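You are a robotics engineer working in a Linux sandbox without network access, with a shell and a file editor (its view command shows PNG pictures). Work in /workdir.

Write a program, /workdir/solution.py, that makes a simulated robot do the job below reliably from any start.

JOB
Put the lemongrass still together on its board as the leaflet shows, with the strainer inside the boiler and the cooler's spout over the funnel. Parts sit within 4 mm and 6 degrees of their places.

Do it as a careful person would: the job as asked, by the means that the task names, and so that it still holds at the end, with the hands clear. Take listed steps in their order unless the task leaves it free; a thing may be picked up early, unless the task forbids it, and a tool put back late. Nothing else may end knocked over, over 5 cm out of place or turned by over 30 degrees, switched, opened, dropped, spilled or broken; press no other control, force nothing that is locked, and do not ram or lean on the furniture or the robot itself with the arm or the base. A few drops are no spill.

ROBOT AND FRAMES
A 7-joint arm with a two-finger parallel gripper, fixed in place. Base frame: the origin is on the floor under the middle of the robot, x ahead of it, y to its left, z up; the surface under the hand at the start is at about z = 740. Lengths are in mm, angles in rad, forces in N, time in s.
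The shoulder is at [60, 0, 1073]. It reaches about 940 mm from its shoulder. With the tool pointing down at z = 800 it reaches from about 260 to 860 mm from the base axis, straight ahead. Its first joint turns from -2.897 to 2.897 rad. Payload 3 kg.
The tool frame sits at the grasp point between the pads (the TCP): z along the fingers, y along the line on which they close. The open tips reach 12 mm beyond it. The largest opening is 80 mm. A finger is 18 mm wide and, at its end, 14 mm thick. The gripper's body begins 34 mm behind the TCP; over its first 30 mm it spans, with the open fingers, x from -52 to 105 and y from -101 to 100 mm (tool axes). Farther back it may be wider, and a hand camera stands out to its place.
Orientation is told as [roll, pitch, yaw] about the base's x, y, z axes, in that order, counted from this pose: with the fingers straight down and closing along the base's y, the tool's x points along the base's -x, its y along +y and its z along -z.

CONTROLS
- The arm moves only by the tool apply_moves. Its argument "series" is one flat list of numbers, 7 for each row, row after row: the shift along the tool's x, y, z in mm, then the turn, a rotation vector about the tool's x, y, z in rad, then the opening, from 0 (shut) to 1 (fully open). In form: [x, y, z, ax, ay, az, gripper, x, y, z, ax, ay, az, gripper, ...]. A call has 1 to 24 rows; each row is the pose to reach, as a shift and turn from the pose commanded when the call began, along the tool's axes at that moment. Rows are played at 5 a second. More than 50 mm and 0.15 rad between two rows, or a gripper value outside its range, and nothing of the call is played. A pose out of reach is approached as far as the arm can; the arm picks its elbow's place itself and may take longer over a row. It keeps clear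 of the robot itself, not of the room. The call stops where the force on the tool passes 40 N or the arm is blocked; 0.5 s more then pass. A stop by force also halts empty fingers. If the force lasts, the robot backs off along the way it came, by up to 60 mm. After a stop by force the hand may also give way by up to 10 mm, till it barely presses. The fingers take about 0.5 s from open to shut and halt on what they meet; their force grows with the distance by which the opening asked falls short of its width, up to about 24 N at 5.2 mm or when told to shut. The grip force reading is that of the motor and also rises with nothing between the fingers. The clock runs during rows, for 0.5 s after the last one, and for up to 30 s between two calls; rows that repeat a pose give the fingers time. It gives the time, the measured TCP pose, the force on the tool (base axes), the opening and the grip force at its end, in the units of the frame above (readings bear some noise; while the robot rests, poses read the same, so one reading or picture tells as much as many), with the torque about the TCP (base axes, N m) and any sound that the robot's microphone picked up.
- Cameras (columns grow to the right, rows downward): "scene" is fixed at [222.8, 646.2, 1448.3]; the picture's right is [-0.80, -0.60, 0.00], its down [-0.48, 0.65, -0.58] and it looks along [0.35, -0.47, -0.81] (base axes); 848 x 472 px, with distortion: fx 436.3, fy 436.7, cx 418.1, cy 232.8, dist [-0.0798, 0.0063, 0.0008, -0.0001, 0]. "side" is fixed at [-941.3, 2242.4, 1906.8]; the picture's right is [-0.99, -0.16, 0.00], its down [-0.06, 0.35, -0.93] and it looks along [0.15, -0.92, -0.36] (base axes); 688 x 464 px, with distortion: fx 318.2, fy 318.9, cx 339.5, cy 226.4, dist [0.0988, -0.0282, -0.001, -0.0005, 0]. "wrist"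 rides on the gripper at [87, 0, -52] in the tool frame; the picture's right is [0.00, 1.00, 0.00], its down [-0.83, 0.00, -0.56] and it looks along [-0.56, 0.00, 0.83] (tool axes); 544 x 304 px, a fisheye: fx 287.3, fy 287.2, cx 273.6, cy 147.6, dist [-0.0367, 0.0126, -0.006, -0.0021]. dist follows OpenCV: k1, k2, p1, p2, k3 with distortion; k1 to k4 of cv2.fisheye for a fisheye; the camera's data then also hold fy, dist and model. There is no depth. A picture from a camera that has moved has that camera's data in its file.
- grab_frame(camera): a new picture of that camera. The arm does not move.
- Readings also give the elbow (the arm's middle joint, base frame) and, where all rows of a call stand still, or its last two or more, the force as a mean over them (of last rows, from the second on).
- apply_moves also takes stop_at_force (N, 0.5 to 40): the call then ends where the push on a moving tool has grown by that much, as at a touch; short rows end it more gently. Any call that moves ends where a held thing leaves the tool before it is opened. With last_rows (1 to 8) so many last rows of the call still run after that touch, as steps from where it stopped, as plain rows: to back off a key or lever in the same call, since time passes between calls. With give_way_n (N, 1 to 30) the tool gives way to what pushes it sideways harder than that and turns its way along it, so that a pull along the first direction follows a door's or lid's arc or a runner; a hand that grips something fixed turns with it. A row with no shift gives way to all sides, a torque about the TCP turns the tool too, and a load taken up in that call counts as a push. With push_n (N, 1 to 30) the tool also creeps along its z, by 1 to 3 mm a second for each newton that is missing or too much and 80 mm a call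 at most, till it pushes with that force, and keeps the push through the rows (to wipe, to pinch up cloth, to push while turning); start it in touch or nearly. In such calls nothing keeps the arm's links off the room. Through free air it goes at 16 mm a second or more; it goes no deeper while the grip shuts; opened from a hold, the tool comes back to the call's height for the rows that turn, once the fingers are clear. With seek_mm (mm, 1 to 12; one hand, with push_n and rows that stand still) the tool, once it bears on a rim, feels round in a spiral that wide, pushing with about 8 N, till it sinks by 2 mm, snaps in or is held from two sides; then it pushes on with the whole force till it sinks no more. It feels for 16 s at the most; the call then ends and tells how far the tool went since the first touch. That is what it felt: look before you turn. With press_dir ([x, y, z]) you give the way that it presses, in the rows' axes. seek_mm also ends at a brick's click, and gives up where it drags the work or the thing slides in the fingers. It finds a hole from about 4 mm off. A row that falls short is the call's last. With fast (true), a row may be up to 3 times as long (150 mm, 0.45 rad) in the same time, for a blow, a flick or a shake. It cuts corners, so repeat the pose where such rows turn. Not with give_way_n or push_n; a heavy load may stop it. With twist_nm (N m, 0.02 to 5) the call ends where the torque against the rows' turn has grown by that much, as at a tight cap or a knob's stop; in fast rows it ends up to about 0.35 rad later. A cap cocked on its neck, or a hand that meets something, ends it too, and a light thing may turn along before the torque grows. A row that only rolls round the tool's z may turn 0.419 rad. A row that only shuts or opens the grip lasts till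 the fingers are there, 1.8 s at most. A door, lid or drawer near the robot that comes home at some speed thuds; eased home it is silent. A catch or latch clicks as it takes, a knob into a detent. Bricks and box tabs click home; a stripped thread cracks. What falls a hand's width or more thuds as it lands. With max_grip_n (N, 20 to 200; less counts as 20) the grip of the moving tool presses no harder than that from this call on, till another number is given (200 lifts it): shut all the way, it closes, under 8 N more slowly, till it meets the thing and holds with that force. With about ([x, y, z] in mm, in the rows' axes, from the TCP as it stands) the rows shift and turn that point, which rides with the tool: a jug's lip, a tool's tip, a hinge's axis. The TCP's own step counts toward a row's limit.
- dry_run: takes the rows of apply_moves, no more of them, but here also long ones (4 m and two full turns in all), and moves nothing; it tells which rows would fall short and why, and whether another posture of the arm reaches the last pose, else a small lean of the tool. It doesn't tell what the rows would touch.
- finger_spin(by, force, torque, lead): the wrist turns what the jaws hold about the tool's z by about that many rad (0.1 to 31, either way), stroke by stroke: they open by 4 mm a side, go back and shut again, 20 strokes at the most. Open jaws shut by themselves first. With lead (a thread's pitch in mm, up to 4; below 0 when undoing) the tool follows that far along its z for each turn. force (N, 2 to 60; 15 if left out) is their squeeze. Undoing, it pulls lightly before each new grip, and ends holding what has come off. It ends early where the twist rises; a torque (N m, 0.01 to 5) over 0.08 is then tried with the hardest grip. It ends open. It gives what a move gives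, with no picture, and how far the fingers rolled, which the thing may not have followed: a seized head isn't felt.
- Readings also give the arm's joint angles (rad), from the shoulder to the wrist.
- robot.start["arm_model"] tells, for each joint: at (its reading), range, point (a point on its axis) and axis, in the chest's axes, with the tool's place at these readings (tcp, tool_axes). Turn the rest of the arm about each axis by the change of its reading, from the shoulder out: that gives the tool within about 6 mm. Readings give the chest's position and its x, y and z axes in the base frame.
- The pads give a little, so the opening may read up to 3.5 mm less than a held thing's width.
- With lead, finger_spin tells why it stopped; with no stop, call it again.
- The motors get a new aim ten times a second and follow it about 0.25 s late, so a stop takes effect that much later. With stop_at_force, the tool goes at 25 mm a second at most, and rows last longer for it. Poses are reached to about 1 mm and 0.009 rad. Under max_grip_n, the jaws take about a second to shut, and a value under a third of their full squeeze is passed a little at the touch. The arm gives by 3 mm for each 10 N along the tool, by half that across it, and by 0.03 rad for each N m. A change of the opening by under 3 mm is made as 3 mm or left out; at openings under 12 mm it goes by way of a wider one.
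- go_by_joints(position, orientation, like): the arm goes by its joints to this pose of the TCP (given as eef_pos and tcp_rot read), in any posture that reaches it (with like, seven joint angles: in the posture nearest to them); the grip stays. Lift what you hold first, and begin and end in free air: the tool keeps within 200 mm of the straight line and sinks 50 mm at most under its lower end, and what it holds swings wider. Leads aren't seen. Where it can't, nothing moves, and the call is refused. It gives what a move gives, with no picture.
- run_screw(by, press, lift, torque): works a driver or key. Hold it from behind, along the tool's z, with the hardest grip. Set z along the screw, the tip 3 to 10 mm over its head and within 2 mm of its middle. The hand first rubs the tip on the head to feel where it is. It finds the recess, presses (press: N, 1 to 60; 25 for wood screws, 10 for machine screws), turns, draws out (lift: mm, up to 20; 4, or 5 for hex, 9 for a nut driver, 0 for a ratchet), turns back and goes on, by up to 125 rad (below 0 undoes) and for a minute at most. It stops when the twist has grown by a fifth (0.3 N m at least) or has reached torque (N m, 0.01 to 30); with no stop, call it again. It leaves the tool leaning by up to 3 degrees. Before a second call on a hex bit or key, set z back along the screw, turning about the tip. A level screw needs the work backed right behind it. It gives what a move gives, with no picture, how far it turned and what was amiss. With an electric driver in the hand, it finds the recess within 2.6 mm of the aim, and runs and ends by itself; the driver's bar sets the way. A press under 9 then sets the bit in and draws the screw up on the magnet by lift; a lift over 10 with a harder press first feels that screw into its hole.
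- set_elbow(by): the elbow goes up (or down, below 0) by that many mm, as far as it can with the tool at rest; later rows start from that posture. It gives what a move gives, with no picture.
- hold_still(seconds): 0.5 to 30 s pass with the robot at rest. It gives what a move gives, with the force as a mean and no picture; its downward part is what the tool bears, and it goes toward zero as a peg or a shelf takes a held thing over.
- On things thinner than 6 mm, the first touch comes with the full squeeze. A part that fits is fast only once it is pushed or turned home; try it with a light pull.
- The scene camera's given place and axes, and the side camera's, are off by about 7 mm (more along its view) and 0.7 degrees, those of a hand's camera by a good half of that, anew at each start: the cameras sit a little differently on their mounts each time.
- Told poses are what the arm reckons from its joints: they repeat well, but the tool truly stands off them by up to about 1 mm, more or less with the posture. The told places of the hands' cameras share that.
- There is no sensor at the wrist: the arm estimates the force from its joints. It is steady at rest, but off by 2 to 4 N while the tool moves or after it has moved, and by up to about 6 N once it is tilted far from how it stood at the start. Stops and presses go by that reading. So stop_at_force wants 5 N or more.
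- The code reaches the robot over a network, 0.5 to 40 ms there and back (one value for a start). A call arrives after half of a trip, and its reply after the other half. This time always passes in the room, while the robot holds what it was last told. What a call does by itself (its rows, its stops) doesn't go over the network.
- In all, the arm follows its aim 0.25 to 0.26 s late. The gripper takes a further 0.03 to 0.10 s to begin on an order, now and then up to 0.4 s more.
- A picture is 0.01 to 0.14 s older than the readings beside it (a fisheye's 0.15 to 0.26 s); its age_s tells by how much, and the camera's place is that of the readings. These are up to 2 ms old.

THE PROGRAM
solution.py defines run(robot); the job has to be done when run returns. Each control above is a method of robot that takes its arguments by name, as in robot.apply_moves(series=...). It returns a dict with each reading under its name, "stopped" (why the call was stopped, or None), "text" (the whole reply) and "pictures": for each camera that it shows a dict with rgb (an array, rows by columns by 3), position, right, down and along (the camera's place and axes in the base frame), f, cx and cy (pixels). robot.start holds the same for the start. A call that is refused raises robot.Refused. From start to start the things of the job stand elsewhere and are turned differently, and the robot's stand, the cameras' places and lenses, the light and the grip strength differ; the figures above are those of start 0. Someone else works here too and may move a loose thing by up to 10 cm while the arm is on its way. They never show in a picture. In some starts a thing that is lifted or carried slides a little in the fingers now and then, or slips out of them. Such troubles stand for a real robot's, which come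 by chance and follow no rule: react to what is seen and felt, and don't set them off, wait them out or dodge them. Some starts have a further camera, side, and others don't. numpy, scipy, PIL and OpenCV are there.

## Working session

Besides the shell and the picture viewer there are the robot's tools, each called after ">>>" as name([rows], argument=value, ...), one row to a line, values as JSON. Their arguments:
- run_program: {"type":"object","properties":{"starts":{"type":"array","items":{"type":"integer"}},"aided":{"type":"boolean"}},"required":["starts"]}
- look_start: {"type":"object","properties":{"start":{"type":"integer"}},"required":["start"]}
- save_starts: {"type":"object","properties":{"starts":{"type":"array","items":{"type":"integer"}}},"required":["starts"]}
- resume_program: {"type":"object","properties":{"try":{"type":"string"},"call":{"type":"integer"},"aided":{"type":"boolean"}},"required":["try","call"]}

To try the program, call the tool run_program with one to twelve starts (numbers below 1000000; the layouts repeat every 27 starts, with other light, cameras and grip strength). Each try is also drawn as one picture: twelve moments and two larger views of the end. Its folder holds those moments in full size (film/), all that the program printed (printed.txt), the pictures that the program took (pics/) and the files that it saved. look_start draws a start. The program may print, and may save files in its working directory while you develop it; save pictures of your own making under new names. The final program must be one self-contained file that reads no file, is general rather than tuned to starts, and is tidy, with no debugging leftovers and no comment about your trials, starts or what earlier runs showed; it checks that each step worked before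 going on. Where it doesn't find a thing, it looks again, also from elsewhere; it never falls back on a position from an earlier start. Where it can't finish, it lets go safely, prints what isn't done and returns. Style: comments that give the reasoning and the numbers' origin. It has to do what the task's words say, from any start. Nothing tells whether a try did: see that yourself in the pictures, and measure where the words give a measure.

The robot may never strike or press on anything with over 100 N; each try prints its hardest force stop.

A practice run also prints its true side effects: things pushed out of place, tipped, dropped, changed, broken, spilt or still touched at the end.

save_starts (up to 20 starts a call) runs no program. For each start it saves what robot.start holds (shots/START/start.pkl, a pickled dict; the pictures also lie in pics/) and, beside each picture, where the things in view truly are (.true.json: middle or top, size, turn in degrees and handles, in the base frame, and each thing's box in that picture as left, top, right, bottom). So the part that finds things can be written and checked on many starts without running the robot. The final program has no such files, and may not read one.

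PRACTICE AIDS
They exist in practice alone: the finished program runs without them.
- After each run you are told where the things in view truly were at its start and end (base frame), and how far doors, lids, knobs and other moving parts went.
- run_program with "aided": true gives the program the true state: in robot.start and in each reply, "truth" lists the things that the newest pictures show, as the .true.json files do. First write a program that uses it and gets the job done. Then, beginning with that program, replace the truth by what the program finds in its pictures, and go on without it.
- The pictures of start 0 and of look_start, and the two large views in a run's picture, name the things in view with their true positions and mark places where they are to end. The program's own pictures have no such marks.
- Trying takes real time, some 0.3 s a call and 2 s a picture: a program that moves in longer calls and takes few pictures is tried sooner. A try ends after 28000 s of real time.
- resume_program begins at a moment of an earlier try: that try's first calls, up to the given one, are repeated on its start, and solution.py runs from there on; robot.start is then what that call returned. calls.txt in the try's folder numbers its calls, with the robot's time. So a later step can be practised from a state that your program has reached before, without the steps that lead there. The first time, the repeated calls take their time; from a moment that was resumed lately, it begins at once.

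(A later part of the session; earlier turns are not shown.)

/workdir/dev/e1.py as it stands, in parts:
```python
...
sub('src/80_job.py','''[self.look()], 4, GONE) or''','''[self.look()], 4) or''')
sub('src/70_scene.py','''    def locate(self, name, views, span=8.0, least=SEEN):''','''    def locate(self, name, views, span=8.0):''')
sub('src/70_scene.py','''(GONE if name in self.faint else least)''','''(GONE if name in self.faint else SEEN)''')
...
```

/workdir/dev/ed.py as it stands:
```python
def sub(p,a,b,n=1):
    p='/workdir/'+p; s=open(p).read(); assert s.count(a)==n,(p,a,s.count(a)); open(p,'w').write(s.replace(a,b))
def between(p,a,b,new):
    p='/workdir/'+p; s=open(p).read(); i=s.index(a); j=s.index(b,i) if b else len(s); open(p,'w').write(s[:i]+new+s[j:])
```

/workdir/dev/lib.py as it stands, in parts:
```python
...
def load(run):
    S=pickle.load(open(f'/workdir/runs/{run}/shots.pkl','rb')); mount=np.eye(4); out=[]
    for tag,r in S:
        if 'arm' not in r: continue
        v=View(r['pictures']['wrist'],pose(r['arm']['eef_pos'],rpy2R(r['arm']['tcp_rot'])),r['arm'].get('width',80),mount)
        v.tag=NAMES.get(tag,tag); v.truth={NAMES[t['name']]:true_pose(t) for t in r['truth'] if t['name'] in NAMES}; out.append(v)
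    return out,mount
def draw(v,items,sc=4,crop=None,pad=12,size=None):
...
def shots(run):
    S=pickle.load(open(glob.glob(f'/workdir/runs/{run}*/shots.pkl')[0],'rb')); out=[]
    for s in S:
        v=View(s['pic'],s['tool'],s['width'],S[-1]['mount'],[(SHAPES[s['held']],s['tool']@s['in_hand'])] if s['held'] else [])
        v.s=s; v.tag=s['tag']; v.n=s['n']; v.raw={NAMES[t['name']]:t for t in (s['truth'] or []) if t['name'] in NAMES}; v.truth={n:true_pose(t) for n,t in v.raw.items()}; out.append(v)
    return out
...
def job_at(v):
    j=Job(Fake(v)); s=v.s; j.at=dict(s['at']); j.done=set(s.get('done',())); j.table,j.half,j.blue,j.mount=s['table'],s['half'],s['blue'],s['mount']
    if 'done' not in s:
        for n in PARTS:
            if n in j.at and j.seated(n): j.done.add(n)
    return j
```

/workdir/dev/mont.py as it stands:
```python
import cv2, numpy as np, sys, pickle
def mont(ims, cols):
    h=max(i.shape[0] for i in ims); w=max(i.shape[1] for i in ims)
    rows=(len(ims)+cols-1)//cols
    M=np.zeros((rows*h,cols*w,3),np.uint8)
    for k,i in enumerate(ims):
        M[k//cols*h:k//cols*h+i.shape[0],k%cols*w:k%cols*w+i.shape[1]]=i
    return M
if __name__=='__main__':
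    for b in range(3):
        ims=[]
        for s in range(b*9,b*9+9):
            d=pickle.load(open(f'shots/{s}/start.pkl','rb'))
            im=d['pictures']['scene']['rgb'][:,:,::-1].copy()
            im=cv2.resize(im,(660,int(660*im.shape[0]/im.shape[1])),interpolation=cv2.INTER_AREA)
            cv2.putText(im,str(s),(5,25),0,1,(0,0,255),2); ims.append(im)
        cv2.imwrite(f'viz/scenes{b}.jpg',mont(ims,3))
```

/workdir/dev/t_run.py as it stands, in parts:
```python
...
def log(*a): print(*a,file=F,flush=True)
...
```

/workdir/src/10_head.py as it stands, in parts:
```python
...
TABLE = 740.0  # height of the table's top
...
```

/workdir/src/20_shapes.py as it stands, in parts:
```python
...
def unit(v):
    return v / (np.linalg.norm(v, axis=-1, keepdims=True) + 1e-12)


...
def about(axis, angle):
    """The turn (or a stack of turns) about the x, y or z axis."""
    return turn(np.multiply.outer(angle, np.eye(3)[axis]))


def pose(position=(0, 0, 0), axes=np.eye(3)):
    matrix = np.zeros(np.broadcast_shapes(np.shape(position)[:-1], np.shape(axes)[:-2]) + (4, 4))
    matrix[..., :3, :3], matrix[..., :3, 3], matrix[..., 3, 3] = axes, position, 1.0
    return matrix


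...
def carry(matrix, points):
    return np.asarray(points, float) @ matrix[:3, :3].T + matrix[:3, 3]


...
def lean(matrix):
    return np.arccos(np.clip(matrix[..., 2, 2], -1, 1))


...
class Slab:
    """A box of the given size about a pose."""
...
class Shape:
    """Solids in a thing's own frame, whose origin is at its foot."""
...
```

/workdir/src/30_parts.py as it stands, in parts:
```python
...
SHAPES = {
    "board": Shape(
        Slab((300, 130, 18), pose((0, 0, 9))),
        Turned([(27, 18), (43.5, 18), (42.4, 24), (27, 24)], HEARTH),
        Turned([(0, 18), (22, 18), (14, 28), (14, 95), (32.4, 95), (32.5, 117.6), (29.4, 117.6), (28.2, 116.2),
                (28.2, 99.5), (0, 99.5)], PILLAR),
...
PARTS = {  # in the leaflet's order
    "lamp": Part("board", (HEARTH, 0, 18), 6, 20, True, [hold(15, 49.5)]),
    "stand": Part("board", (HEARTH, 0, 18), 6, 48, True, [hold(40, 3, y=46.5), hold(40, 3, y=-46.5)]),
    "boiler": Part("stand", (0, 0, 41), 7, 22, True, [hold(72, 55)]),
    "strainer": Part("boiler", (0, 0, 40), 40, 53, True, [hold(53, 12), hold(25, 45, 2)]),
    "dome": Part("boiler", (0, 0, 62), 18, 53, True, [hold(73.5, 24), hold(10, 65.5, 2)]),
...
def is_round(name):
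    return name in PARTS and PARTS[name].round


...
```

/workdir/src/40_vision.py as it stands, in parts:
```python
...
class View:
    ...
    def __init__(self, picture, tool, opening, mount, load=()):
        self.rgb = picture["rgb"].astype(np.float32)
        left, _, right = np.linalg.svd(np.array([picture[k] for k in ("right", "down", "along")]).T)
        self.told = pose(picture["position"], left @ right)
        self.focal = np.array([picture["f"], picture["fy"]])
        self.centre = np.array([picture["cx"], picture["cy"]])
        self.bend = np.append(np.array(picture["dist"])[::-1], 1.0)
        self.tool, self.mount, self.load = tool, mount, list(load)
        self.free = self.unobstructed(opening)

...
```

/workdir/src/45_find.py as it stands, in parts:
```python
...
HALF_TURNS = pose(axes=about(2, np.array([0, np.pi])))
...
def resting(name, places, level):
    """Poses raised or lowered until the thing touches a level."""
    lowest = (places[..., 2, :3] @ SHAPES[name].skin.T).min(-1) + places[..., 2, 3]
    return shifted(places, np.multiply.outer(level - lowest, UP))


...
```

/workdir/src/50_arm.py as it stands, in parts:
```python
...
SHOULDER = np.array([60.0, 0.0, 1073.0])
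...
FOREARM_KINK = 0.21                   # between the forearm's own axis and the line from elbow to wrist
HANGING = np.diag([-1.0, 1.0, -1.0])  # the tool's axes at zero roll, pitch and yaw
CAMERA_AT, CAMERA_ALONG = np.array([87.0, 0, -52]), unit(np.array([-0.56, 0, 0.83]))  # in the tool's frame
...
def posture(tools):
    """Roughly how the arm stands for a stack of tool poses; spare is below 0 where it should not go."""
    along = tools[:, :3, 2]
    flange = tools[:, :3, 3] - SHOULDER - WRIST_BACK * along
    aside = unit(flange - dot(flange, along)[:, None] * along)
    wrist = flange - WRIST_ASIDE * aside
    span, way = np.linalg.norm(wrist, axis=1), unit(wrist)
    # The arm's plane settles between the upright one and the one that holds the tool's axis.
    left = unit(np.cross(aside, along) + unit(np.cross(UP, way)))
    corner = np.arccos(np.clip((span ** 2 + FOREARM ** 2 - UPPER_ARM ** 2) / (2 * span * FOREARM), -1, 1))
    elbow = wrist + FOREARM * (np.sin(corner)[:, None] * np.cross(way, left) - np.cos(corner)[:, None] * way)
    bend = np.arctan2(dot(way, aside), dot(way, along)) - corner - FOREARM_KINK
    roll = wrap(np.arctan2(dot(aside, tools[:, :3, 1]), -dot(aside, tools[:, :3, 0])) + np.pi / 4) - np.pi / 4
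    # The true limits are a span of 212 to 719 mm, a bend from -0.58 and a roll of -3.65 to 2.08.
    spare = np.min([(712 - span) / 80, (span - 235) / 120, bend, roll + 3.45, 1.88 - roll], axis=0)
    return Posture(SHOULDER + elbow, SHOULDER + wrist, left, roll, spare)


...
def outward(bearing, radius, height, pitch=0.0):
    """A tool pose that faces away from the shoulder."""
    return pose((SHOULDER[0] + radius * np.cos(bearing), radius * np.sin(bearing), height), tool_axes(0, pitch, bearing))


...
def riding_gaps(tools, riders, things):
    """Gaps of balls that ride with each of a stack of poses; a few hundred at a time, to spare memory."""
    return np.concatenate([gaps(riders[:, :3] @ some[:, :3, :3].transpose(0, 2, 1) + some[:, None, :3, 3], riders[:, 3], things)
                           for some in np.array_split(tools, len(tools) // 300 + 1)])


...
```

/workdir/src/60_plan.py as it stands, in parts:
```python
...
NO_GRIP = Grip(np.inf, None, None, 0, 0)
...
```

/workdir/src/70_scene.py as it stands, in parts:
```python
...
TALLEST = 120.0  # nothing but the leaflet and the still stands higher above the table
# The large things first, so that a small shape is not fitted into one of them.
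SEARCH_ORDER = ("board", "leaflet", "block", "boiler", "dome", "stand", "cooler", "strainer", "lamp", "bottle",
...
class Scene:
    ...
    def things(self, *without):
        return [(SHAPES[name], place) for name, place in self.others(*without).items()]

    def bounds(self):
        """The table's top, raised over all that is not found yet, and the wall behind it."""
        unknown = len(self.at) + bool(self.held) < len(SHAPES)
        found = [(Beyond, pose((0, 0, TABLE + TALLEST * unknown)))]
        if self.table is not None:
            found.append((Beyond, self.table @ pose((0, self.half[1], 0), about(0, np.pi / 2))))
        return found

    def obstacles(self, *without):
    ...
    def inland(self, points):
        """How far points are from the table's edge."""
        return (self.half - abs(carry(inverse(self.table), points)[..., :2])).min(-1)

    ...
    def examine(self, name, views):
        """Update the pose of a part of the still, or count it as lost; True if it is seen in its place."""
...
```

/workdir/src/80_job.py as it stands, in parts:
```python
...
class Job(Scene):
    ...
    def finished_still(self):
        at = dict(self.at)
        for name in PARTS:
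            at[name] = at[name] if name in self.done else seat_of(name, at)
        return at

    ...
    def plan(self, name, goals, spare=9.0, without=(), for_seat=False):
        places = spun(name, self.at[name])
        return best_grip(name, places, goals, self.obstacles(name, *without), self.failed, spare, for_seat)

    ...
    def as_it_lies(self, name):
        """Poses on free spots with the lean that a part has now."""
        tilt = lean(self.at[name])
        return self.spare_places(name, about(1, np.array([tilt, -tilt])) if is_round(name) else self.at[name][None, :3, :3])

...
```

```bash
cd /workdir; cat > dev/story.sh <<'EOF'
#!/bin/bash
# usage: story.sh RUN_start [from-regex] [lines]
sed -n "/${2:-survey}/,\$p" /workdir/runs/$1/log.txt | grep -v "^      \|   hand\|   locate\|examine.*\(True\|nan\)\|   rel\|   lower -\?[01]\.\|held thing left\|^survey" | sed 's/ t [0-9.]* cost/ cost/; s/TROUBLE/T/; s/ things are not where they were//; s/ ([-0-9. ]*)$//' | cut -c1-110 | head -${3:-70}
EOF
chmod +x dev/story.sh; dev/story.sh 027_start30 | cut -c1-100; echo; dev/story.sh 027_start28 '^funnel call' 40
```

```text
lamp call 38 cost 3.5 lean 0 pitch 0 width 50
DROP lamp 0.56
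   seek 77 lamp 0.78 err (-0.3 1.3 0.0) tilt 0/0
lamp call 77 cost 3.5 lean 0 pitch 0 width 50
stand call 100 cost 1.7 lean 0 pitch 0 width 3
DROP stand 0.16
   seek 150 stand 0.64 err (-0.8 -0.4 0.0) tilt 0/0
stand call 150 cost 1.6 lean 0 pitch 0 width 3
boiler call 170 cost 1.9 lean 0 pitch 0 width 55
   lose 173 boiler err (33.8 -59.3 -0.1) tilt 0/0
T 175 the boiler could not be taken:
   seek 212 boiler 0.64 err (-0.4 0.9 0.0) tilt 0/0
boiler call 212 cost 1.9 lean 0 pitch 0 width 55
DROP boiler 0.32
   seek 265 boiler 0.68 err (-0.4 0.6 0.0) tilt 0/0
boiler call 265 cost 1.8 lean 0 pitch 0 width 55
strainer call 287 cost 2.3 lean 0 pitch 0 width 12
DROP strainer 0.54
   seek 342 strainer 0.53 mid (460.1 544.2 766.0) true (461.0 544.0 766.0) tilt 84/83
   study 353 strainer 0.51 mid (460.2 544.3 766.0) true (461.0 544.0 766.0) tilt 84/83
strainer call 353 cost 7.2 lean 28 pitch 60 width 12
dome call 377 cost 1.1 lean 0 pitch 0 width 24
DROP dome 0.51
   seek 434 dome 0.57 err (-1.7 0.2 0.0) tilt 0/0
dome call 434 cost 1.1 lean 0 pitch 0 width 24
bottle call 456 cost 3.9 lean 20 pitch 20 width 19
DROP bottle 0.46
   seek 509 bottle 0.47 err (-0.8 0.5 0.0) tilt 0/0
bottle call 509 cost 3.9 lean 20 pitch 20 width 19
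funnel call 532 cost 1.5 lean 10 pitch 10 width 40
DROP funnel 0.07
   seek 590 funnel 0.46 mid (410.2 184.6 753.0) true (411.0 184.0 752.0) tilt 61/61
   study 603 funnel 0.49 mid (410.1 184.9 753.0) true (411.0 184.0 752.0) tilt 61/61
funnel call 603 cost 4.2 lean 31 pitch 30 width 40
   study 642 cooler 0.64 err (-0.4 1.3 0.0) yaw 0.2 tilt 0/0
cooler call 642 cost 0.3 lean 0 pitch 0 width 54
DROP cooler 0.50
   seek 696 cooler 0.63 err (-0.4 0.3 0.7) yaw 4.1 tilt 0/0
   study 707 cooler 0.67 err (-0.4 0.1 0.6) yaw 0.2 tilt 0/0
cooler call 707 cost 0.2 lean 0 pitch 0 width 54
   study 743 pipe 0.71 err (-0.7 1.0 0.0) yaw 0.2 tilt 0/0
pipe call 743 cost 2.5 lean 15 pitch 15 width 11
DROP pipe 0.20
   seek 799 pipe 0.49 mid (624.4 315.2 747.2) true (625.0 314.0 747.0) tilt 90/90
   study 814 pipe 0.45 mid (624.3 315.0 747.7) true (625.0 314.0 747.0) tilt 89/90
pipe call 814 cost 10.3 lean 19 pitch 90 width 11
   aside
   study 849 pipe 0.41 mid (273.2 685.2 747.3) true (275.0 686.0 747.0) tilt 89/90
pipe call 849 cost 10.6 lean 9 pitch 80 width 16
   aside
T 867 the arm stopped short (stopped in row 5: the arm was blocked (arm near the 
   study 906 pipe 0.72 err (-1.5 -0.5 0.0) yaw -0.3 tilt 0/0
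pipe call 906 cost 1.2 lean 0 pitch 0 width 11
thermometer call 928 cost 0.6 lean 0 pitch 0 width 36
DROP thermometer 0.60
   seek 987 thermometer 0.53 err (2.8 1.4 0.3) tilt 6/0
   study 999 thermometer 0.54 err (1.0 -0.2 0.0) tilt 0/0
thermometer call 999 cost 8.4 lean 50 pitch 50 width 36
final lamp 1.0 stan 1.6 boil 1.0 stra 1.4 dome 1.4 bott 0.6 funn 0.0 cool 1.2 pipe 0.3 ther 1.3
end 10 t 2355.7 cpu 330

funnel call 43 cost 6.4 lean 30 pitch 30 width 40
   aside
DROP funnel 0.36
   seek 80 funnel 0.49 mid (807.3 353.6 766.3) true (813.0 329.0 752.0) tilt 118/61
lamp call 80 cost 4.6 lean 0 pitch 0 width 50
DROP lamp 0.08
   seek 142 lamp 0.76 err (-0.8 -0.2 0.0) tilt 0/0
lamp call 142 cost 4.4 lean 0 pitch 0 width 50
   seek 181 lamp 0.79 err (-0.4 -0.0 35.0) tilt 180/0
   lose 192 lamp err (-0.4 -0.0 35.0) tilt 180/0
T 192 the lamp is not where it was
   seek 215 lamp 0.78 err (-0.3 -0.0 35.0) tilt 180/0
   lose 226 lamp err (-0.3 -0.0 35.0) tilt 180/0
T 226 the lamp is not where it was
   seek 249 lamp 0.78 err (-0.2 0.0 35.0) tilt 180/0
   lose 260 lamp err (-0.2 0.0 35.0) tilt 180/0
T 260 the lamp is not where it was
   seek 285 lamp 0.75 err (-0.4 0.0 0.0) tilt 0/0
lamp call 285 cost 6.7 lean 20 pitch 20 width 50
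stand call 308 cost 1.9 lean 0 pitch 0 width 3
DROP stand 0.30
   seek 361 stand 0.68 err (0.1 0.4 0.0) tilt 0/0
stand call 361 cost 1.8 lean 0 pitch 0 width 3
boiler call 381 cost 1.6 lean 0 pitch 0 width 55
DROP boiler 0.26
   seek 431 boiler 0.71 err (-0.1 0.5 0.0) tilt 0/0
boiler call 431 cost 1.6 lean 0 pitch 0 width 55
strainer call 451 cost 2.3 lean 0 pitch 0 width 12
DROP strainer 0.08
   seek 506 strainer 0.64 err (0.2 -0.2 0.0) tilt 0/0
strainer call 506 cost 2.4 lean 0 pitch 0 width 12
dome call 530 cost 1.5 lean 0 pitch 0 width 24
DROP dome 0.17
   seek 584 dome 0.42 err (-0.2 0.2 0.0) tilt 0/0
dome call 584 cost 1.2 lean 0 pitch 0 width 24
bottle call 606 cost 3.9 lean 20 pitch 20 width 19
DROP bottle 0.32
   seek 665 bottle 0.60 err (2.3 1.0 0.0) tilt 0/0
bottle call 665 cost 3.9 lean 20 pitch 20 width 19
   study 696 funnel 0.43 mid (807.8 353.4 766.3) true (813.0 329.0 752.0) tilt 118/61
```

```bash
cd /workdir; grep -n -B3 -A3 "TROUBLE 867" runs/027_start30/log.txt | cut -c1-220; awk '$1>=860 && $1<=868' runs/027_start30/joints.txt | cut -d' ' -f1,4-16; echo; sed -n '/^lamp call 142/,/seek 181/p' runs/027_start28/log.txt | cut -c1-150; dev/story.sh 027_start28 'study 696' 26
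```

```text
238-      call 864 t 1986.7 stopped in row 7: force F [3.3, 2.6, 2.6] w 14.4
239-   lower 0.7
240-      call 867 t 1990.5 stopped in row 5: the arm was blocked (arm near the robot's body); the commanded pose is now the measured one F [2.1, 1.7, 1.0] w 34.6
241:TROUBLE 867 the arm stopped short (stopped in row 5: the arm was blocked (arm near the  (40.1 522.0 810.0)
242-      unwind 873 (0.6 0.3 -0.9 1.7 0.2 1.3 -0.1) (-0.0 0.2 -0.1 1.7 0.0 1.3 -0.0) None
243-      unwind 883 (1.0 0.2 0.6 1.7 -0.1 1.3 0.1) (1.5 0.2 0.1 1.7 -0.0 1.3 0.0) None
244-   locate 895 board True 0.64 moved (-0.1 -0.0 0.0) err (-0.8 0.2 0.3) yaw -0.3 tilt 0/0
860 105.3 521.9 818.2 -0.009 1.396 3.138 1.946 0.744 -0.093 1.981 -1.199 1.477 -0.419
862 106.4 522.2 818.6 -0.035 1.384 3.112 1.941 0.737 -0.093 1.986 -1.199 1.466 -0.415
863 105.9 522.4 801.8 0.012 1.387 -3.126 1.937 0.782 -0.089 1.96 -1.199 1.463 -0.407
864 106.0 522.3 798.3 0.0 1.388 -3.137 1.937 0.791 -0.087 1.953 -1.199 1.461 -0.401
865 106.0 522.3 798.3 0.0 1.387 -3.138 1.937 0.791 -0.087 1.953 -1.199 1.461 -0.401
866 86.2 521.7 801.7 0.0 1.388 -3.136 1.955 0.791 -0.066 1.939 -1.175 1.492 -0.407
867 40.1 522.0 810.0 0.0 1.386 -3.136 1.995 0.798 -0.021 1.885 -1.121 1.566 -0.426
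868 319.6 429.5 937.3 0.005 1.03 2.077 1.464 0.482 -0.197 1.873 -0.59 1.607 -0.585

lamp call 142 t 331.9 cost 4.4 lean 0 pitch 0 width 50
   locate 145 lamp True 0.73 moved (-1.3 0.6 0.0) err (-2.0 0.4 0.0) tilt 0/0
   locate 147 lamp True 0.77 moved (0.1 0.1 0.0) err (-2.0 0.5 0.0) tilt 0/0
   hand 153  0.61 slid (-0.2 -0.2 0.3) (-0.2 -0.1 0.2) err (-1.8 0.7 0.2) tilt 0/0 w 48.6
      call 154 t 353.8 stopped in row 4: the held thing left the tool; the commanded pose is now the measured one F [1.2, -2.5, -0.3] w 4.8
TROUBLE 154 the arm stopped short (stopped in row 4: the held thing left the tool; the  (408.3 265.8 785.0)
      call 157 t 361.3 heard: thud|stopped in row 7: the held thing left the tool; the commanded pose is now the measured one F [-0.1, -0.7, 0.3] w 0.
TROUBLE 157 the arm stopped short (stopped in row 7: the held thing left the tool; the  (507.8 341.7 1016.8)
      unwind 161 (0.3 0.2 -0.6 1.7 0.1 1.3 -0.1) (-0.2 0.2 -0.0 1.7 0.0 1.3 0.0) None
      unwind 171 (0.8 0.2 0.7 1.7 -0.1 1.3 0.1) (1.4 0.2 0.0 1.7 -0.0 1.3 -0.0) None
   seek 181 lamp 0.79 err (-0.4 -0.0 35.0) tilt 180/0
   study 696 funnel 0.43 mid (807.8 353.4 766.3) true (813.0 329.0 752.0) tilt 118/61
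   lose 696 funnel mid (807.8 353.4 766.3) true (813.0 329.0 752.0) tilt 118/61
T 696 the funnel cannot be reached
   seek 737 funnel 0.62 mid (812.5 329.8 752.7) true (813.0 329.0 752.0) tilt 61/61
   study 750 funnel 0.56 mid (812.8 329.6 752.8) true (813.0 329.0 752.0) tilt 61/61
   lose 750 funnel mid (812.8 329.6 752.8) true (813.0 329.0 752.0) tilt 61/61
T 750 the funnel cannot be reached
   seek 785 funnel 0.55 mid (812.6 329.8 753.2) true (813.0 329.0 752.0) tilt 62/61
   study 796 funnel 0.54 mid (812.8 329.7 752.8) true (813.0 329.0 752.0) tilt 61/61
   lose 796 funnel mid (812.8 329.7 752.8) true (813.0 329.0 752.0) tilt 61/61
T 796 the funnel cannot be reached
   seek 832 funnel 0.55 mid (812.6 329.3 753.0) true (813.0 329.0 752.0) tilt 62/61
   study 843 funnel 0.54 mid (812.9 329.4 753.0) true (813.0 329.0 752.0) tilt 61/61
   lose 843 funnel mid (812.9 329.4 753.0) true (813.0 329.0 752.0) tilt 61/61
T 843 the funnel cannot be reached
   seek 885 funnel 0.52 mid (812.9 329.8 752.8) true (813.0 329.0 752.0) tilt 61/61
   study 898 funnel 0.56 mid (812.5 329.7 753.0) true (813.0 329.0 752.0) tilt 61/61
   lose 898 funnel mid (812.5 329.7 753.0) true (813.0 329.0 752.0) tilt 61/61
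T 898 the funnel cannot be reached
   seek 933 funnel 0.60 mid (812.7 329.6 753.0) true (813.0 329.0 752.0) tilt 62/61
   study 944 funnel 0.55 mid (812.6 329.5 752.8) true (813.0 329.0 752.0) tilt 61/61
   lose 944 funnel mid (812.6 329.5 752.8) true (813.0 329.0 752.0) tilt 61/61
T 944 the funnel cannot be reached
   seek 979 funnel 0.57 mid (812.6 329.5 753.1) true (813.0 329.0 752.0) tilt 62/61
   study 990 funnel 0.59 mid (812.6 329.4 753.0) true (813.0 329.0 752.0) tilt 61/61
   lose 990 funnel mid (812.6 329.4 753.0) true (813.0 329.0 752.0) tilt 61/61
```

```bash
cd /workdir/dev; cat > t_e.py <<'EOF'
from lib import *
V=shots('027_start28')
L=[v for v in V if v.tag=='study funnel'][:4]
P=[v for v in V if v.n>696][0].s['at']
at=L[0].s['at']; th=[(SHAPES[n],p) for n,p in at.items()]
ims=[draw(v,[(SHAPES['funnel'],at['funnel'],th)],pad=35,size=400) for v in L]
L=[v for v in V if v.tag=='seek lamp' and 142<v.n<=181][-4:]; at=[v for v in V if v.n>181][0].s['at']; print(at['lamp'].round(2))
ims+=[draw(v,[(SHAPES['lamp'],at['lamp'],th)],pad=25,size=400) for v in L]
cv2.imwrite('/workdir/viz/a.jpg',mont(ims,4))
EOF
python3 t_e.py
```

```text
[[ 5.0000e-01  8.7000e-01 -0.0000e+00  4.9460e+02]
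 [ 8.7000e-01 -5.0000e-01  0.0000e+00  3.4799e+02]
 [ 0.0000e+00 -0.0000e+00 -1.0000e+00  7.7501e+02]
 [ 0.0000e+00  0.0000e+00  0.0000e+00  1.0000e+00]]
```

View /workdir/viz/a.jpg

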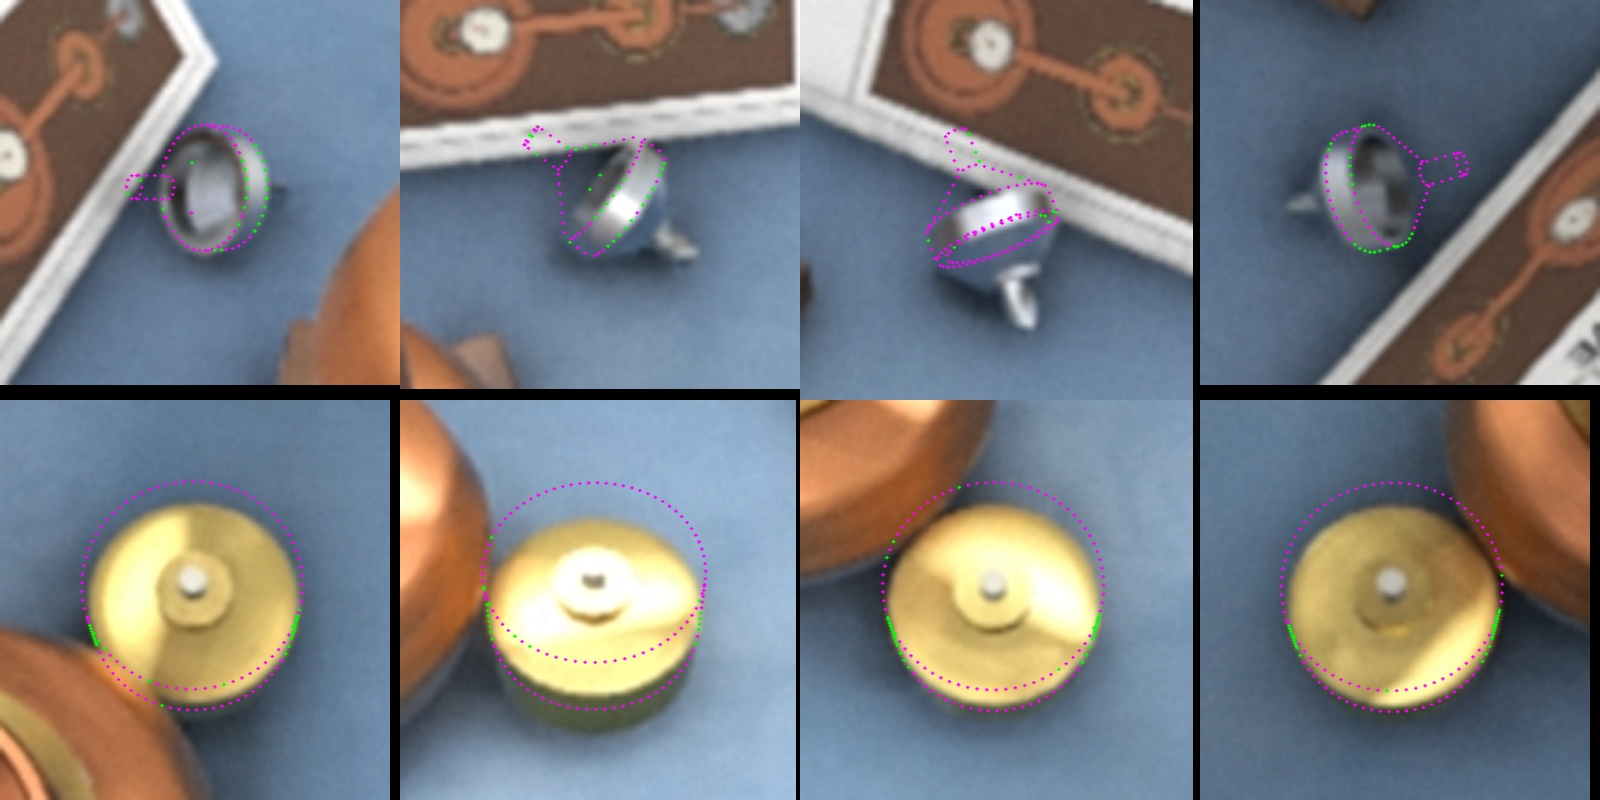

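```bash
cd /workdir/dev; python3 -c "
import cv2
a=cv2.imread('/workdir/start0/pics/000_side.png'); print(a.shape)
cv2.imwrite('/workdir/viz/a.jpg',cv2.resize(a[90:330,120:440],None,fx=3.2,fy=3.2,interpolation=cv2.INTER_CUBIC))"; cd ../runs; grep -l "robot's body" */log.txt; ls 027_start30/film | head -3
```

```text
(464, 688, 3)
022_start9/log.txt
023_start9/log.txt
027_start30/log.txt
00_0s.png
01_52s.png
02_120s.png
```

View /workdir/viz/a.jpg

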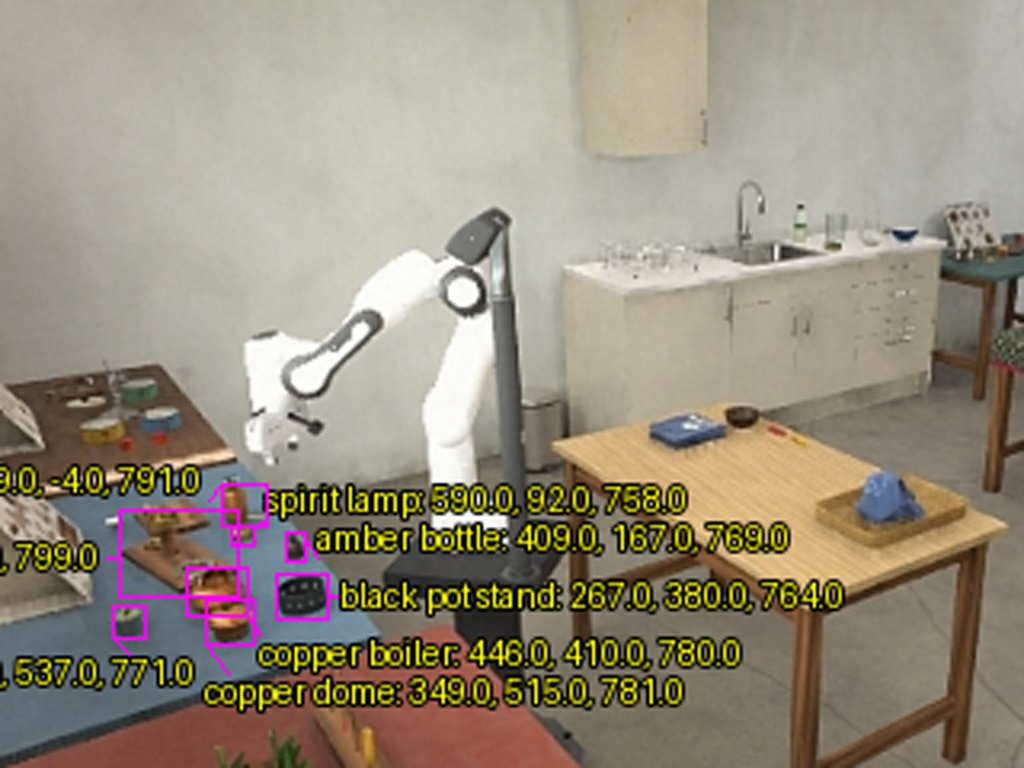

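```bash
cd /workdir/runs; for r in 022_start9 023_start9 027_start30; do grep "robot's body" $r/log.txt | grep "call" | awk '{print $2}' | head -2 | while read n; do awk -v n=$n -v r=$r '$1==n{print r,$0}' $r/joints.txt; done; done; cd ../dev; cat > t_e.py <<'EOF'
from lib import *
import json
ims=[]
for s in range(27):
    f=glob.glob(f'/workdir/shots/{s}/pics/*scene.json')
    if not f: continue
    c=json.load(open(f[0])); print(s,np.round(c['position']).astype(int).tolist(),end='; ')
    if s in (1,3,9,20,5,7): ims.append(cv2.resize(cv2.imread(f[0].replace('.json','.png')),(530,295)))
cv2.imwrite('/workdir/viz/a.jpg',mont(ims,3))
EOF
python3 t_e.py
```

```text
023_start9 172 funnel 0 386.9 291.1 999.3 -0.002 -0.234 -0.26 2.859 0.569 -2.053 2.601 0.443 0.749 0.709 -52.1 109.0 1360.0
023_start9 173 funnel 0 386.8 291.1 1000.4 -0.002 -0.234 -0.262 2.861 0.571 -2.054 2.599 0.443 0.752 0.71 -53.1 108.9 1360.0
027_start30 867 pipe 0 40.1 522.0 810.0 0.0 1.386 -3.136 1.995 0.798 -0.021 1.885 -1.121 1.566 -0.426 -55.1 259.1 1235.0
0 [223, 646, 1448]; 1 [400, 500, 1447]; 2 [49, -494, 1449]; 3 [402, 647, 1448]; 4 [398, 647, 1448]; 5 [398, 646, 1288]; 6 [-370, 1545, 2307]; 7 [54, 501, 1448]; 8 [51, 646, 1288]; 9 [399, 498, 1287]; 10 [399, 500, 1447]; 11 [56, 650, 1289]; 12 [222, 646, 1448]; 13 [223, 648, 1448]; 14 [399, 648, 1447]; 15 [404, -494, 1450]; 16 [220, 498, 1447]; 17 [49, 646, 1448]; 18 [400, 497, 1447]; 19 [55, 501, 1288]; 20 [398, 648, 1288]; 21 [222, 644, 1450]; 22 [53, -495, 1449]; 23 [-9447, 4676, 1918]; 24 [217, -644, 1450]; 25 [400, 646, 1288]; 26 [221, 647, 1288]; awk: fatal: cannot open file `022_start9/joints.txt' for reading: No such file or directory
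awk: fatal: cannot open file `022_start9/joints.txt' for reading: No such file or directory
```

View /workdir/viz/a.jpg

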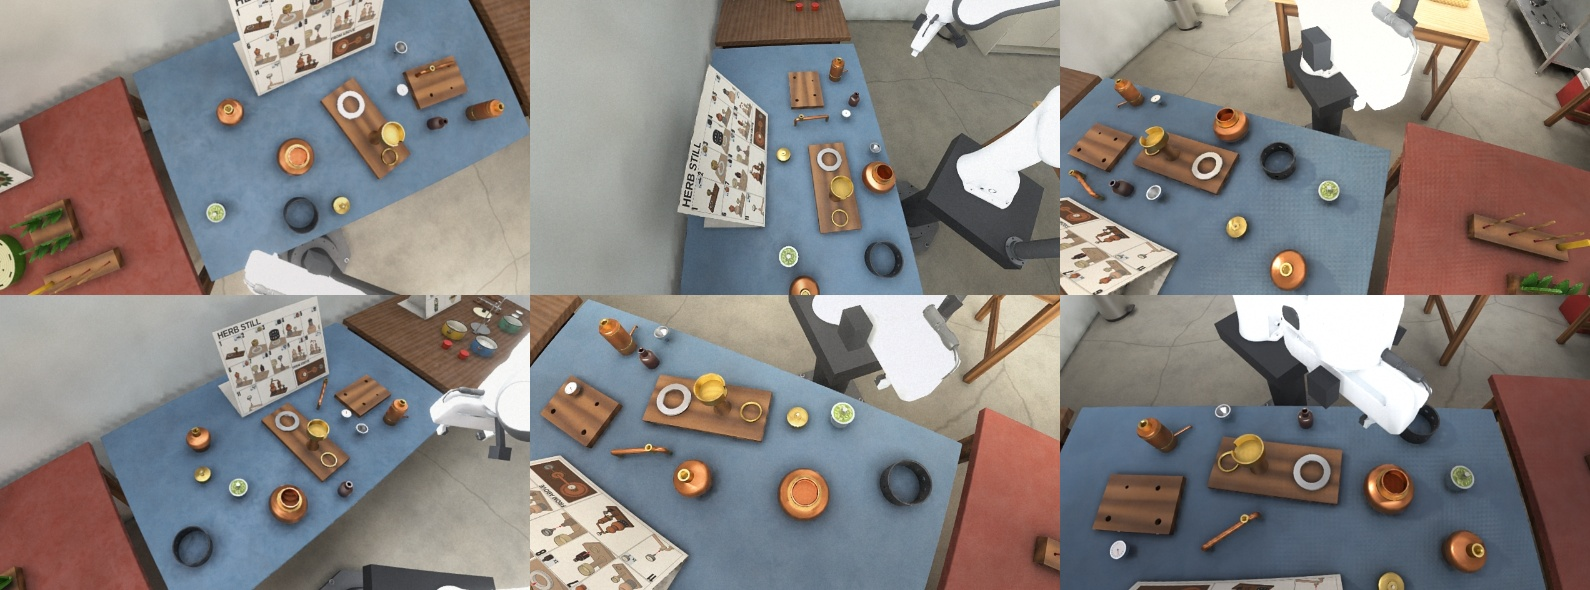

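```bash
cd /workdir/dev; cat > t_e.py <<'EOF'
import json,numpy as np,cv2
def ray(f,px):
    c=json.load(open(f)); K=np.array([[c['f'],0,c['cx']],[0,c['fy'],c['cy']],[0,0,1]])
    u=cv2.undistortPoints(np.array([[px]],float),K,np.array(c['dist']))[0,0]
    return np.array(c['position']),u[0]*np.array(c['right'])+u[1]*np.array(c['down'])+np.array(c['along'])
o,d=ray('/workdir/start0/pics/000_scene.json',(768,398)); print(o+d*(745-o[2])/d[2])
o,d=ray('/workdir/shots/3/pics/'+[f for f in __import__('os').listdir('/workdir/shots/3/pics') if f.endswith('scene.json')][0],(480*1.6,250*1.6)); print(o+d*(745-o[2])/d[2])
for px in [(515,572),(503,300),(500,230),(470,240)]:
    o,d=ray('/workdir/start0/pics/000_side.json',(120+px[0]/3.2,90+px[1]/3.2)); print((o+d*(230-o[1])/d[1]).round())
EOF
python3 t_e.py; cd ../runs; cat 02[5-7]*/joints.txt | awk '{print $17,$18,$19}' | sort -n | awk '$2>60' | head -5
```

```text
[-139.14506551  166.91127025  745.        ]
[-136.19645823  199.73152746  745.        ]
[-172.  230.  765.]
[-189.  230. 1408.]
[-195.  230. 1553.]
[-129.  230. 1530.]
-109.1 65.1 1345.1
-87.9 282.0 1147.0
-87.1 284.1 1137.1
-87.0 285.0 1132.9
-87.0 285.1 1133.8
```

```bash
cd /workdir/dev; cat > e.py <<'EOF'
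from ed import *
sub('src/50_arm.py','''HANGING = ''','''MAST = np.array([-138.0, 180.0])      # the pole on the robot's stand; the elbow is stopped 115 mm from it
HANGING = ''')
sub('src/50_arm.py','''    spare = np.min([(712 - span) / 80, (span - 235) / 120, bend, roll + 3.45, 1.88 - roll], axis=0)
''','''    from_mast = np.linalg.norm((SHOULDER + elbow)[:, :2] - MAST, axis=1)
    spare = np.min([(712 - span) / 80, (span - 235) / 120, bend, roll + 3.45, 1.88 - roll, (from_mast - 130) / 60], axis=0)
''')
sub('src/70_scene.py','''        """The table's top, raised over all that is not found yet, and the wall behind it."""''','''        """The table's top, raised over all that is not found yet, the wall behind it, and the tables beside it."""''')
sub('src/70_scene.py','''about(0, np.pi / 2))))
''','''about(0, np.pi / 2))))
            found += [(NEIGHBOUR, self.table @ half @ pose((self.half[0], 0, 0))) for half in HALF_TURNS]
''')
sub('src/70_scene.py','''# The large things first''','''NEIGHBOUR = Shape(Slab((600, 800, 2 * TALLEST), pose((400, 0, 0))))  # other people's things, from 100 mm past a table's end
# The large things first''')
EOF
python3 e.py; cat > mk_layouts.py <<'EOF'
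from lib import *
L={}
for d in sorted(glob.glob('/workdir/runs/0[12][0-9]*'))[::-1]:
    run=os.path.basename(d); st=int(run.split('start')[1])%27
    if not os.path.exists(d+'/shots.pkl') or st in L or int(run[:3])<14: continue
    S=pickle.load(open(d+'/shots.pkl','rb')); s=[s for s in S if s['tag']!='survey']
    if not s: continue
    s=s[0]
    if s['at']['pipe'][2,2]<0.99: continue
    L[st]={k:s[k] for k in ('at','table','half','blue','mount')}
print(sorted(L)); pickle.dump(L,open('lay.pkl','wb'))
EOF
python3 mk_layouts.py; cat >> lib.py <<'EOF'
def job_of(st):
    class V: pass
    v=V(); v.s=dict(pickle.load(open('/workdir/dev/lay.pkl','rb'))[st],done=set()); v.tool=outward(0.5,500,1100); return job_at(v)
LYING={'funnel':[61,61,180],'thermometer':[52,52,90,180],'pipe':[90],'bottle':[90],'strainer':[83],'cooler':[90],'dome':[80,127],'boiler':[120],'lamp':[90]}
def tumble(j,n,rng):
    a=j.at[n]; seat=j.finished_still()[n]
    for _ in range(100):
        xy=a[:2,3]+unit((seat-a)[:2,3])*rng.uniform(0,1)**2*150+rng.normal(0,25,2); t=np.radians(rng.choice(LYING[n]))
        R=about(2,rng.uniform(0,7))@about(1,t)@about(2,rng.choice([1,-1])*np.pi/2*(not is_round(n)))
        p=resting(n,pose(np.append(xy,0),R)@pose(-SHAPES[n].middle),TABLE)
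        sk=np.insert(SHAPES[n].skin,3,0,axis=1)
        if riding_gaps(p[None],sk,j.things(n))[0]>0.5 and j.inland(np.append(xy,0))>15: return p
EOF
cat > t_reach.py <<'EOF'
from lib import *
import time,collections
C=collections.Counter(); out=[]
for st in range(int(sys.argv[1]),27,2):
    rng=np.random.default_rng(st)
    try: j=job_of(st)
    except KeyError: continue
    at0=dict(j.at); still=j.finished_still(); order=list(PARTS)
    for n in ('strainer','bottle','funnel','funnel','cooler','pipe','thermometer','thermometer'):
        j.at={**at0,**{o:still[o] for o in order[:order.index(n)]}}; j.done=set(order[:order.index(n)])
        p=tumble(j,n,rng)
        if p is None: continue
        j.at[n]=p; g=j.plan(n,j.as_it_lies(n),4.0); ok='ok'
        if g is NO_GRIP:
            ok='clear' if j.plan(n,j.as_it_lies(n),4.0,set(PARTS)-j.done-{n}) is not NO_GRIP else 'NO'
            out.append((st,n,dict(j.at),set(j.done),ok))
        C[n,ok]+=1
print(sorted(C.items())); pickle.dump(out,open(f'hard{sys.argv[1]}.pkl','wb'))
EOF
(OMP_NUM_THREADS=1 timeout 570 python3 t_reach.py 0 & OMP_NUM_THREADS=1 timeout 570 python3 t_reach.py 1; wait)
```

```text
[0, 1, 2, 3, 4, 5, 6, 7, 8, 9, 10, 11, 12, 13, 14, 15, 16, 17, 18, 19, 20, 21, 22, 23, 24, 25, 26]
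[(('bottle', 'NO'), 1), (('bottle', 'ok'), 12), (('cooler', 'ok'), 13), (('funnel', 'NO'), 6), (('funnel', 'clear'), 1), (('funnel', 'ok'), 19), (('pipe', 'NO'), 2), (('pipe', 'clear'), 1), (('pipe', 'ok'), 10), (('strainer', 'ok'), 13), (('thermometer', 'NO'), 3), (('thermometer', 'ok'), 23)]
[(('bottle', 'NO'), 2), (('bottle', 'ok'), 12), (('cooler', 'NO'), 1), (('cooler', 'ok'), 13), (('funnel', 'NO'), 5), (('funnel', 'clear'), 1), (('funnel', 'ok'), 22), (('pipe', 'NO'), 2), (('pipe', 'ok'), 11), (('strainer', 'ok'), 14), (('thermometer', 'NO'), 5), (('thermometer', 'ok'), 23)]
```

```bash
cd /workdir/dev; cat > t_e.py <<'EOF'
from lib import *
H=pickle.load(open('hard0.pkl','rb'))+pickle.load(open('hard1.pkl','rb'))
for i,(st,n,at,done,ok) in enumerate(H):
    if ok!='NO': continue
    j=job_of(st); j.at=at; j.done=done; p=at[n]; sk=np.insert(SHAPES[n].skin,3,0,axis=1)
    g=sorted((int(riding_gaps(p[None],sk,[(SHAPES[o],at[o])])[0]),o[:5]) for o in at if o!=n and (o in done or o not in PARTS))
    alone=j.plan(n,j.as_it_lies(n),4.0,[o for o in at if o!=n]).cost
    print(i,st,n[:5],'tilt %.0f r %.0f'%(np.degrees(lean(p)),np.linalg.norm(carry(p,SHAPES[n].middle)[:2])),[x for x in g[:2] if x[0]<40],'alone %.1f'%alone)
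EOF
python3 t_e.py
```

```text
0 0 bottl tilt 90 r 553 [] alone 2.0
1 0 therm tilt 52 r 911 [(35, 'block')] alone inf
2 2 bottl tilt 90 r 606 [(12, 'board')] alone 1.8
4 2 pipe tilt 90 r 854 [(4, 'block'), (8, 'board')] alone 6.1
5 4 funne tilt 180 r 844 [(38, 'board')] alone 7.1
6 4 funne tilt 61 r 765 [(3, 'block'), (11, 'board')] alone 1.7
7 4 therm tilt 52 r 800 [(15, 'board'), (36, 'stand')] alone 2.1
8 4 therm tilt 52 r 804 [(22, 'board')] alone 2.2
9 12 funne tilt 180 r 700 [(12, 'board')] alone 7.0
10 12 coole tilt 90 r 510 [(6, 'board')] alone 1.8
11 12 therm tilt 52 r 733 [] alone 2.1
12 14 therm tilt 90 r 829 [(16, 'leafl'), (26, 'block')] alone 2.6
13 22 pipe tilt 90 r 919 [(12, 'block')] alone 10.5
14 24 funne tilt 61 r 696 [(20, 'board')] alone 1.7
15 26 funne tilt 61 r 811 [(18, 'leafl')] alone 1.8
16 1 funne tilt 180 r 934 [] alone 8.3
17 1 funne tilt 61 r 931 [] alone inf
19 5 funne tilt 61 r 749 [(6, 'board')] alone 1.7
20 5 pipe tilt 90 r 855 [(6, 'board'), (7, 'block')] alone 6.7
21 9 bottl tilt 90 r 544 [(2, 'board'), (25, 'stand')] alone 2.0
22 13 funne tilt 180 r 751 [(5, 'board')] alone 7.1
23 13 therm tilt 52 r 801 [(3, 'block')] alone 2.2
25 19 funne tilt 180 r 731 [(2, 'board')] alone 7.1
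26 19 funne tilt 61 r 731 [(7, 'board')] alone 1.7
27 19 therm tilt 52 r 879 [] alone 4.5
28 19 therm tilt 52 r 821 [] alone 2.7
29 25 pipe tilt 90 r 827 [(4, 'block'), (14, 'board')] alone 4.8
```

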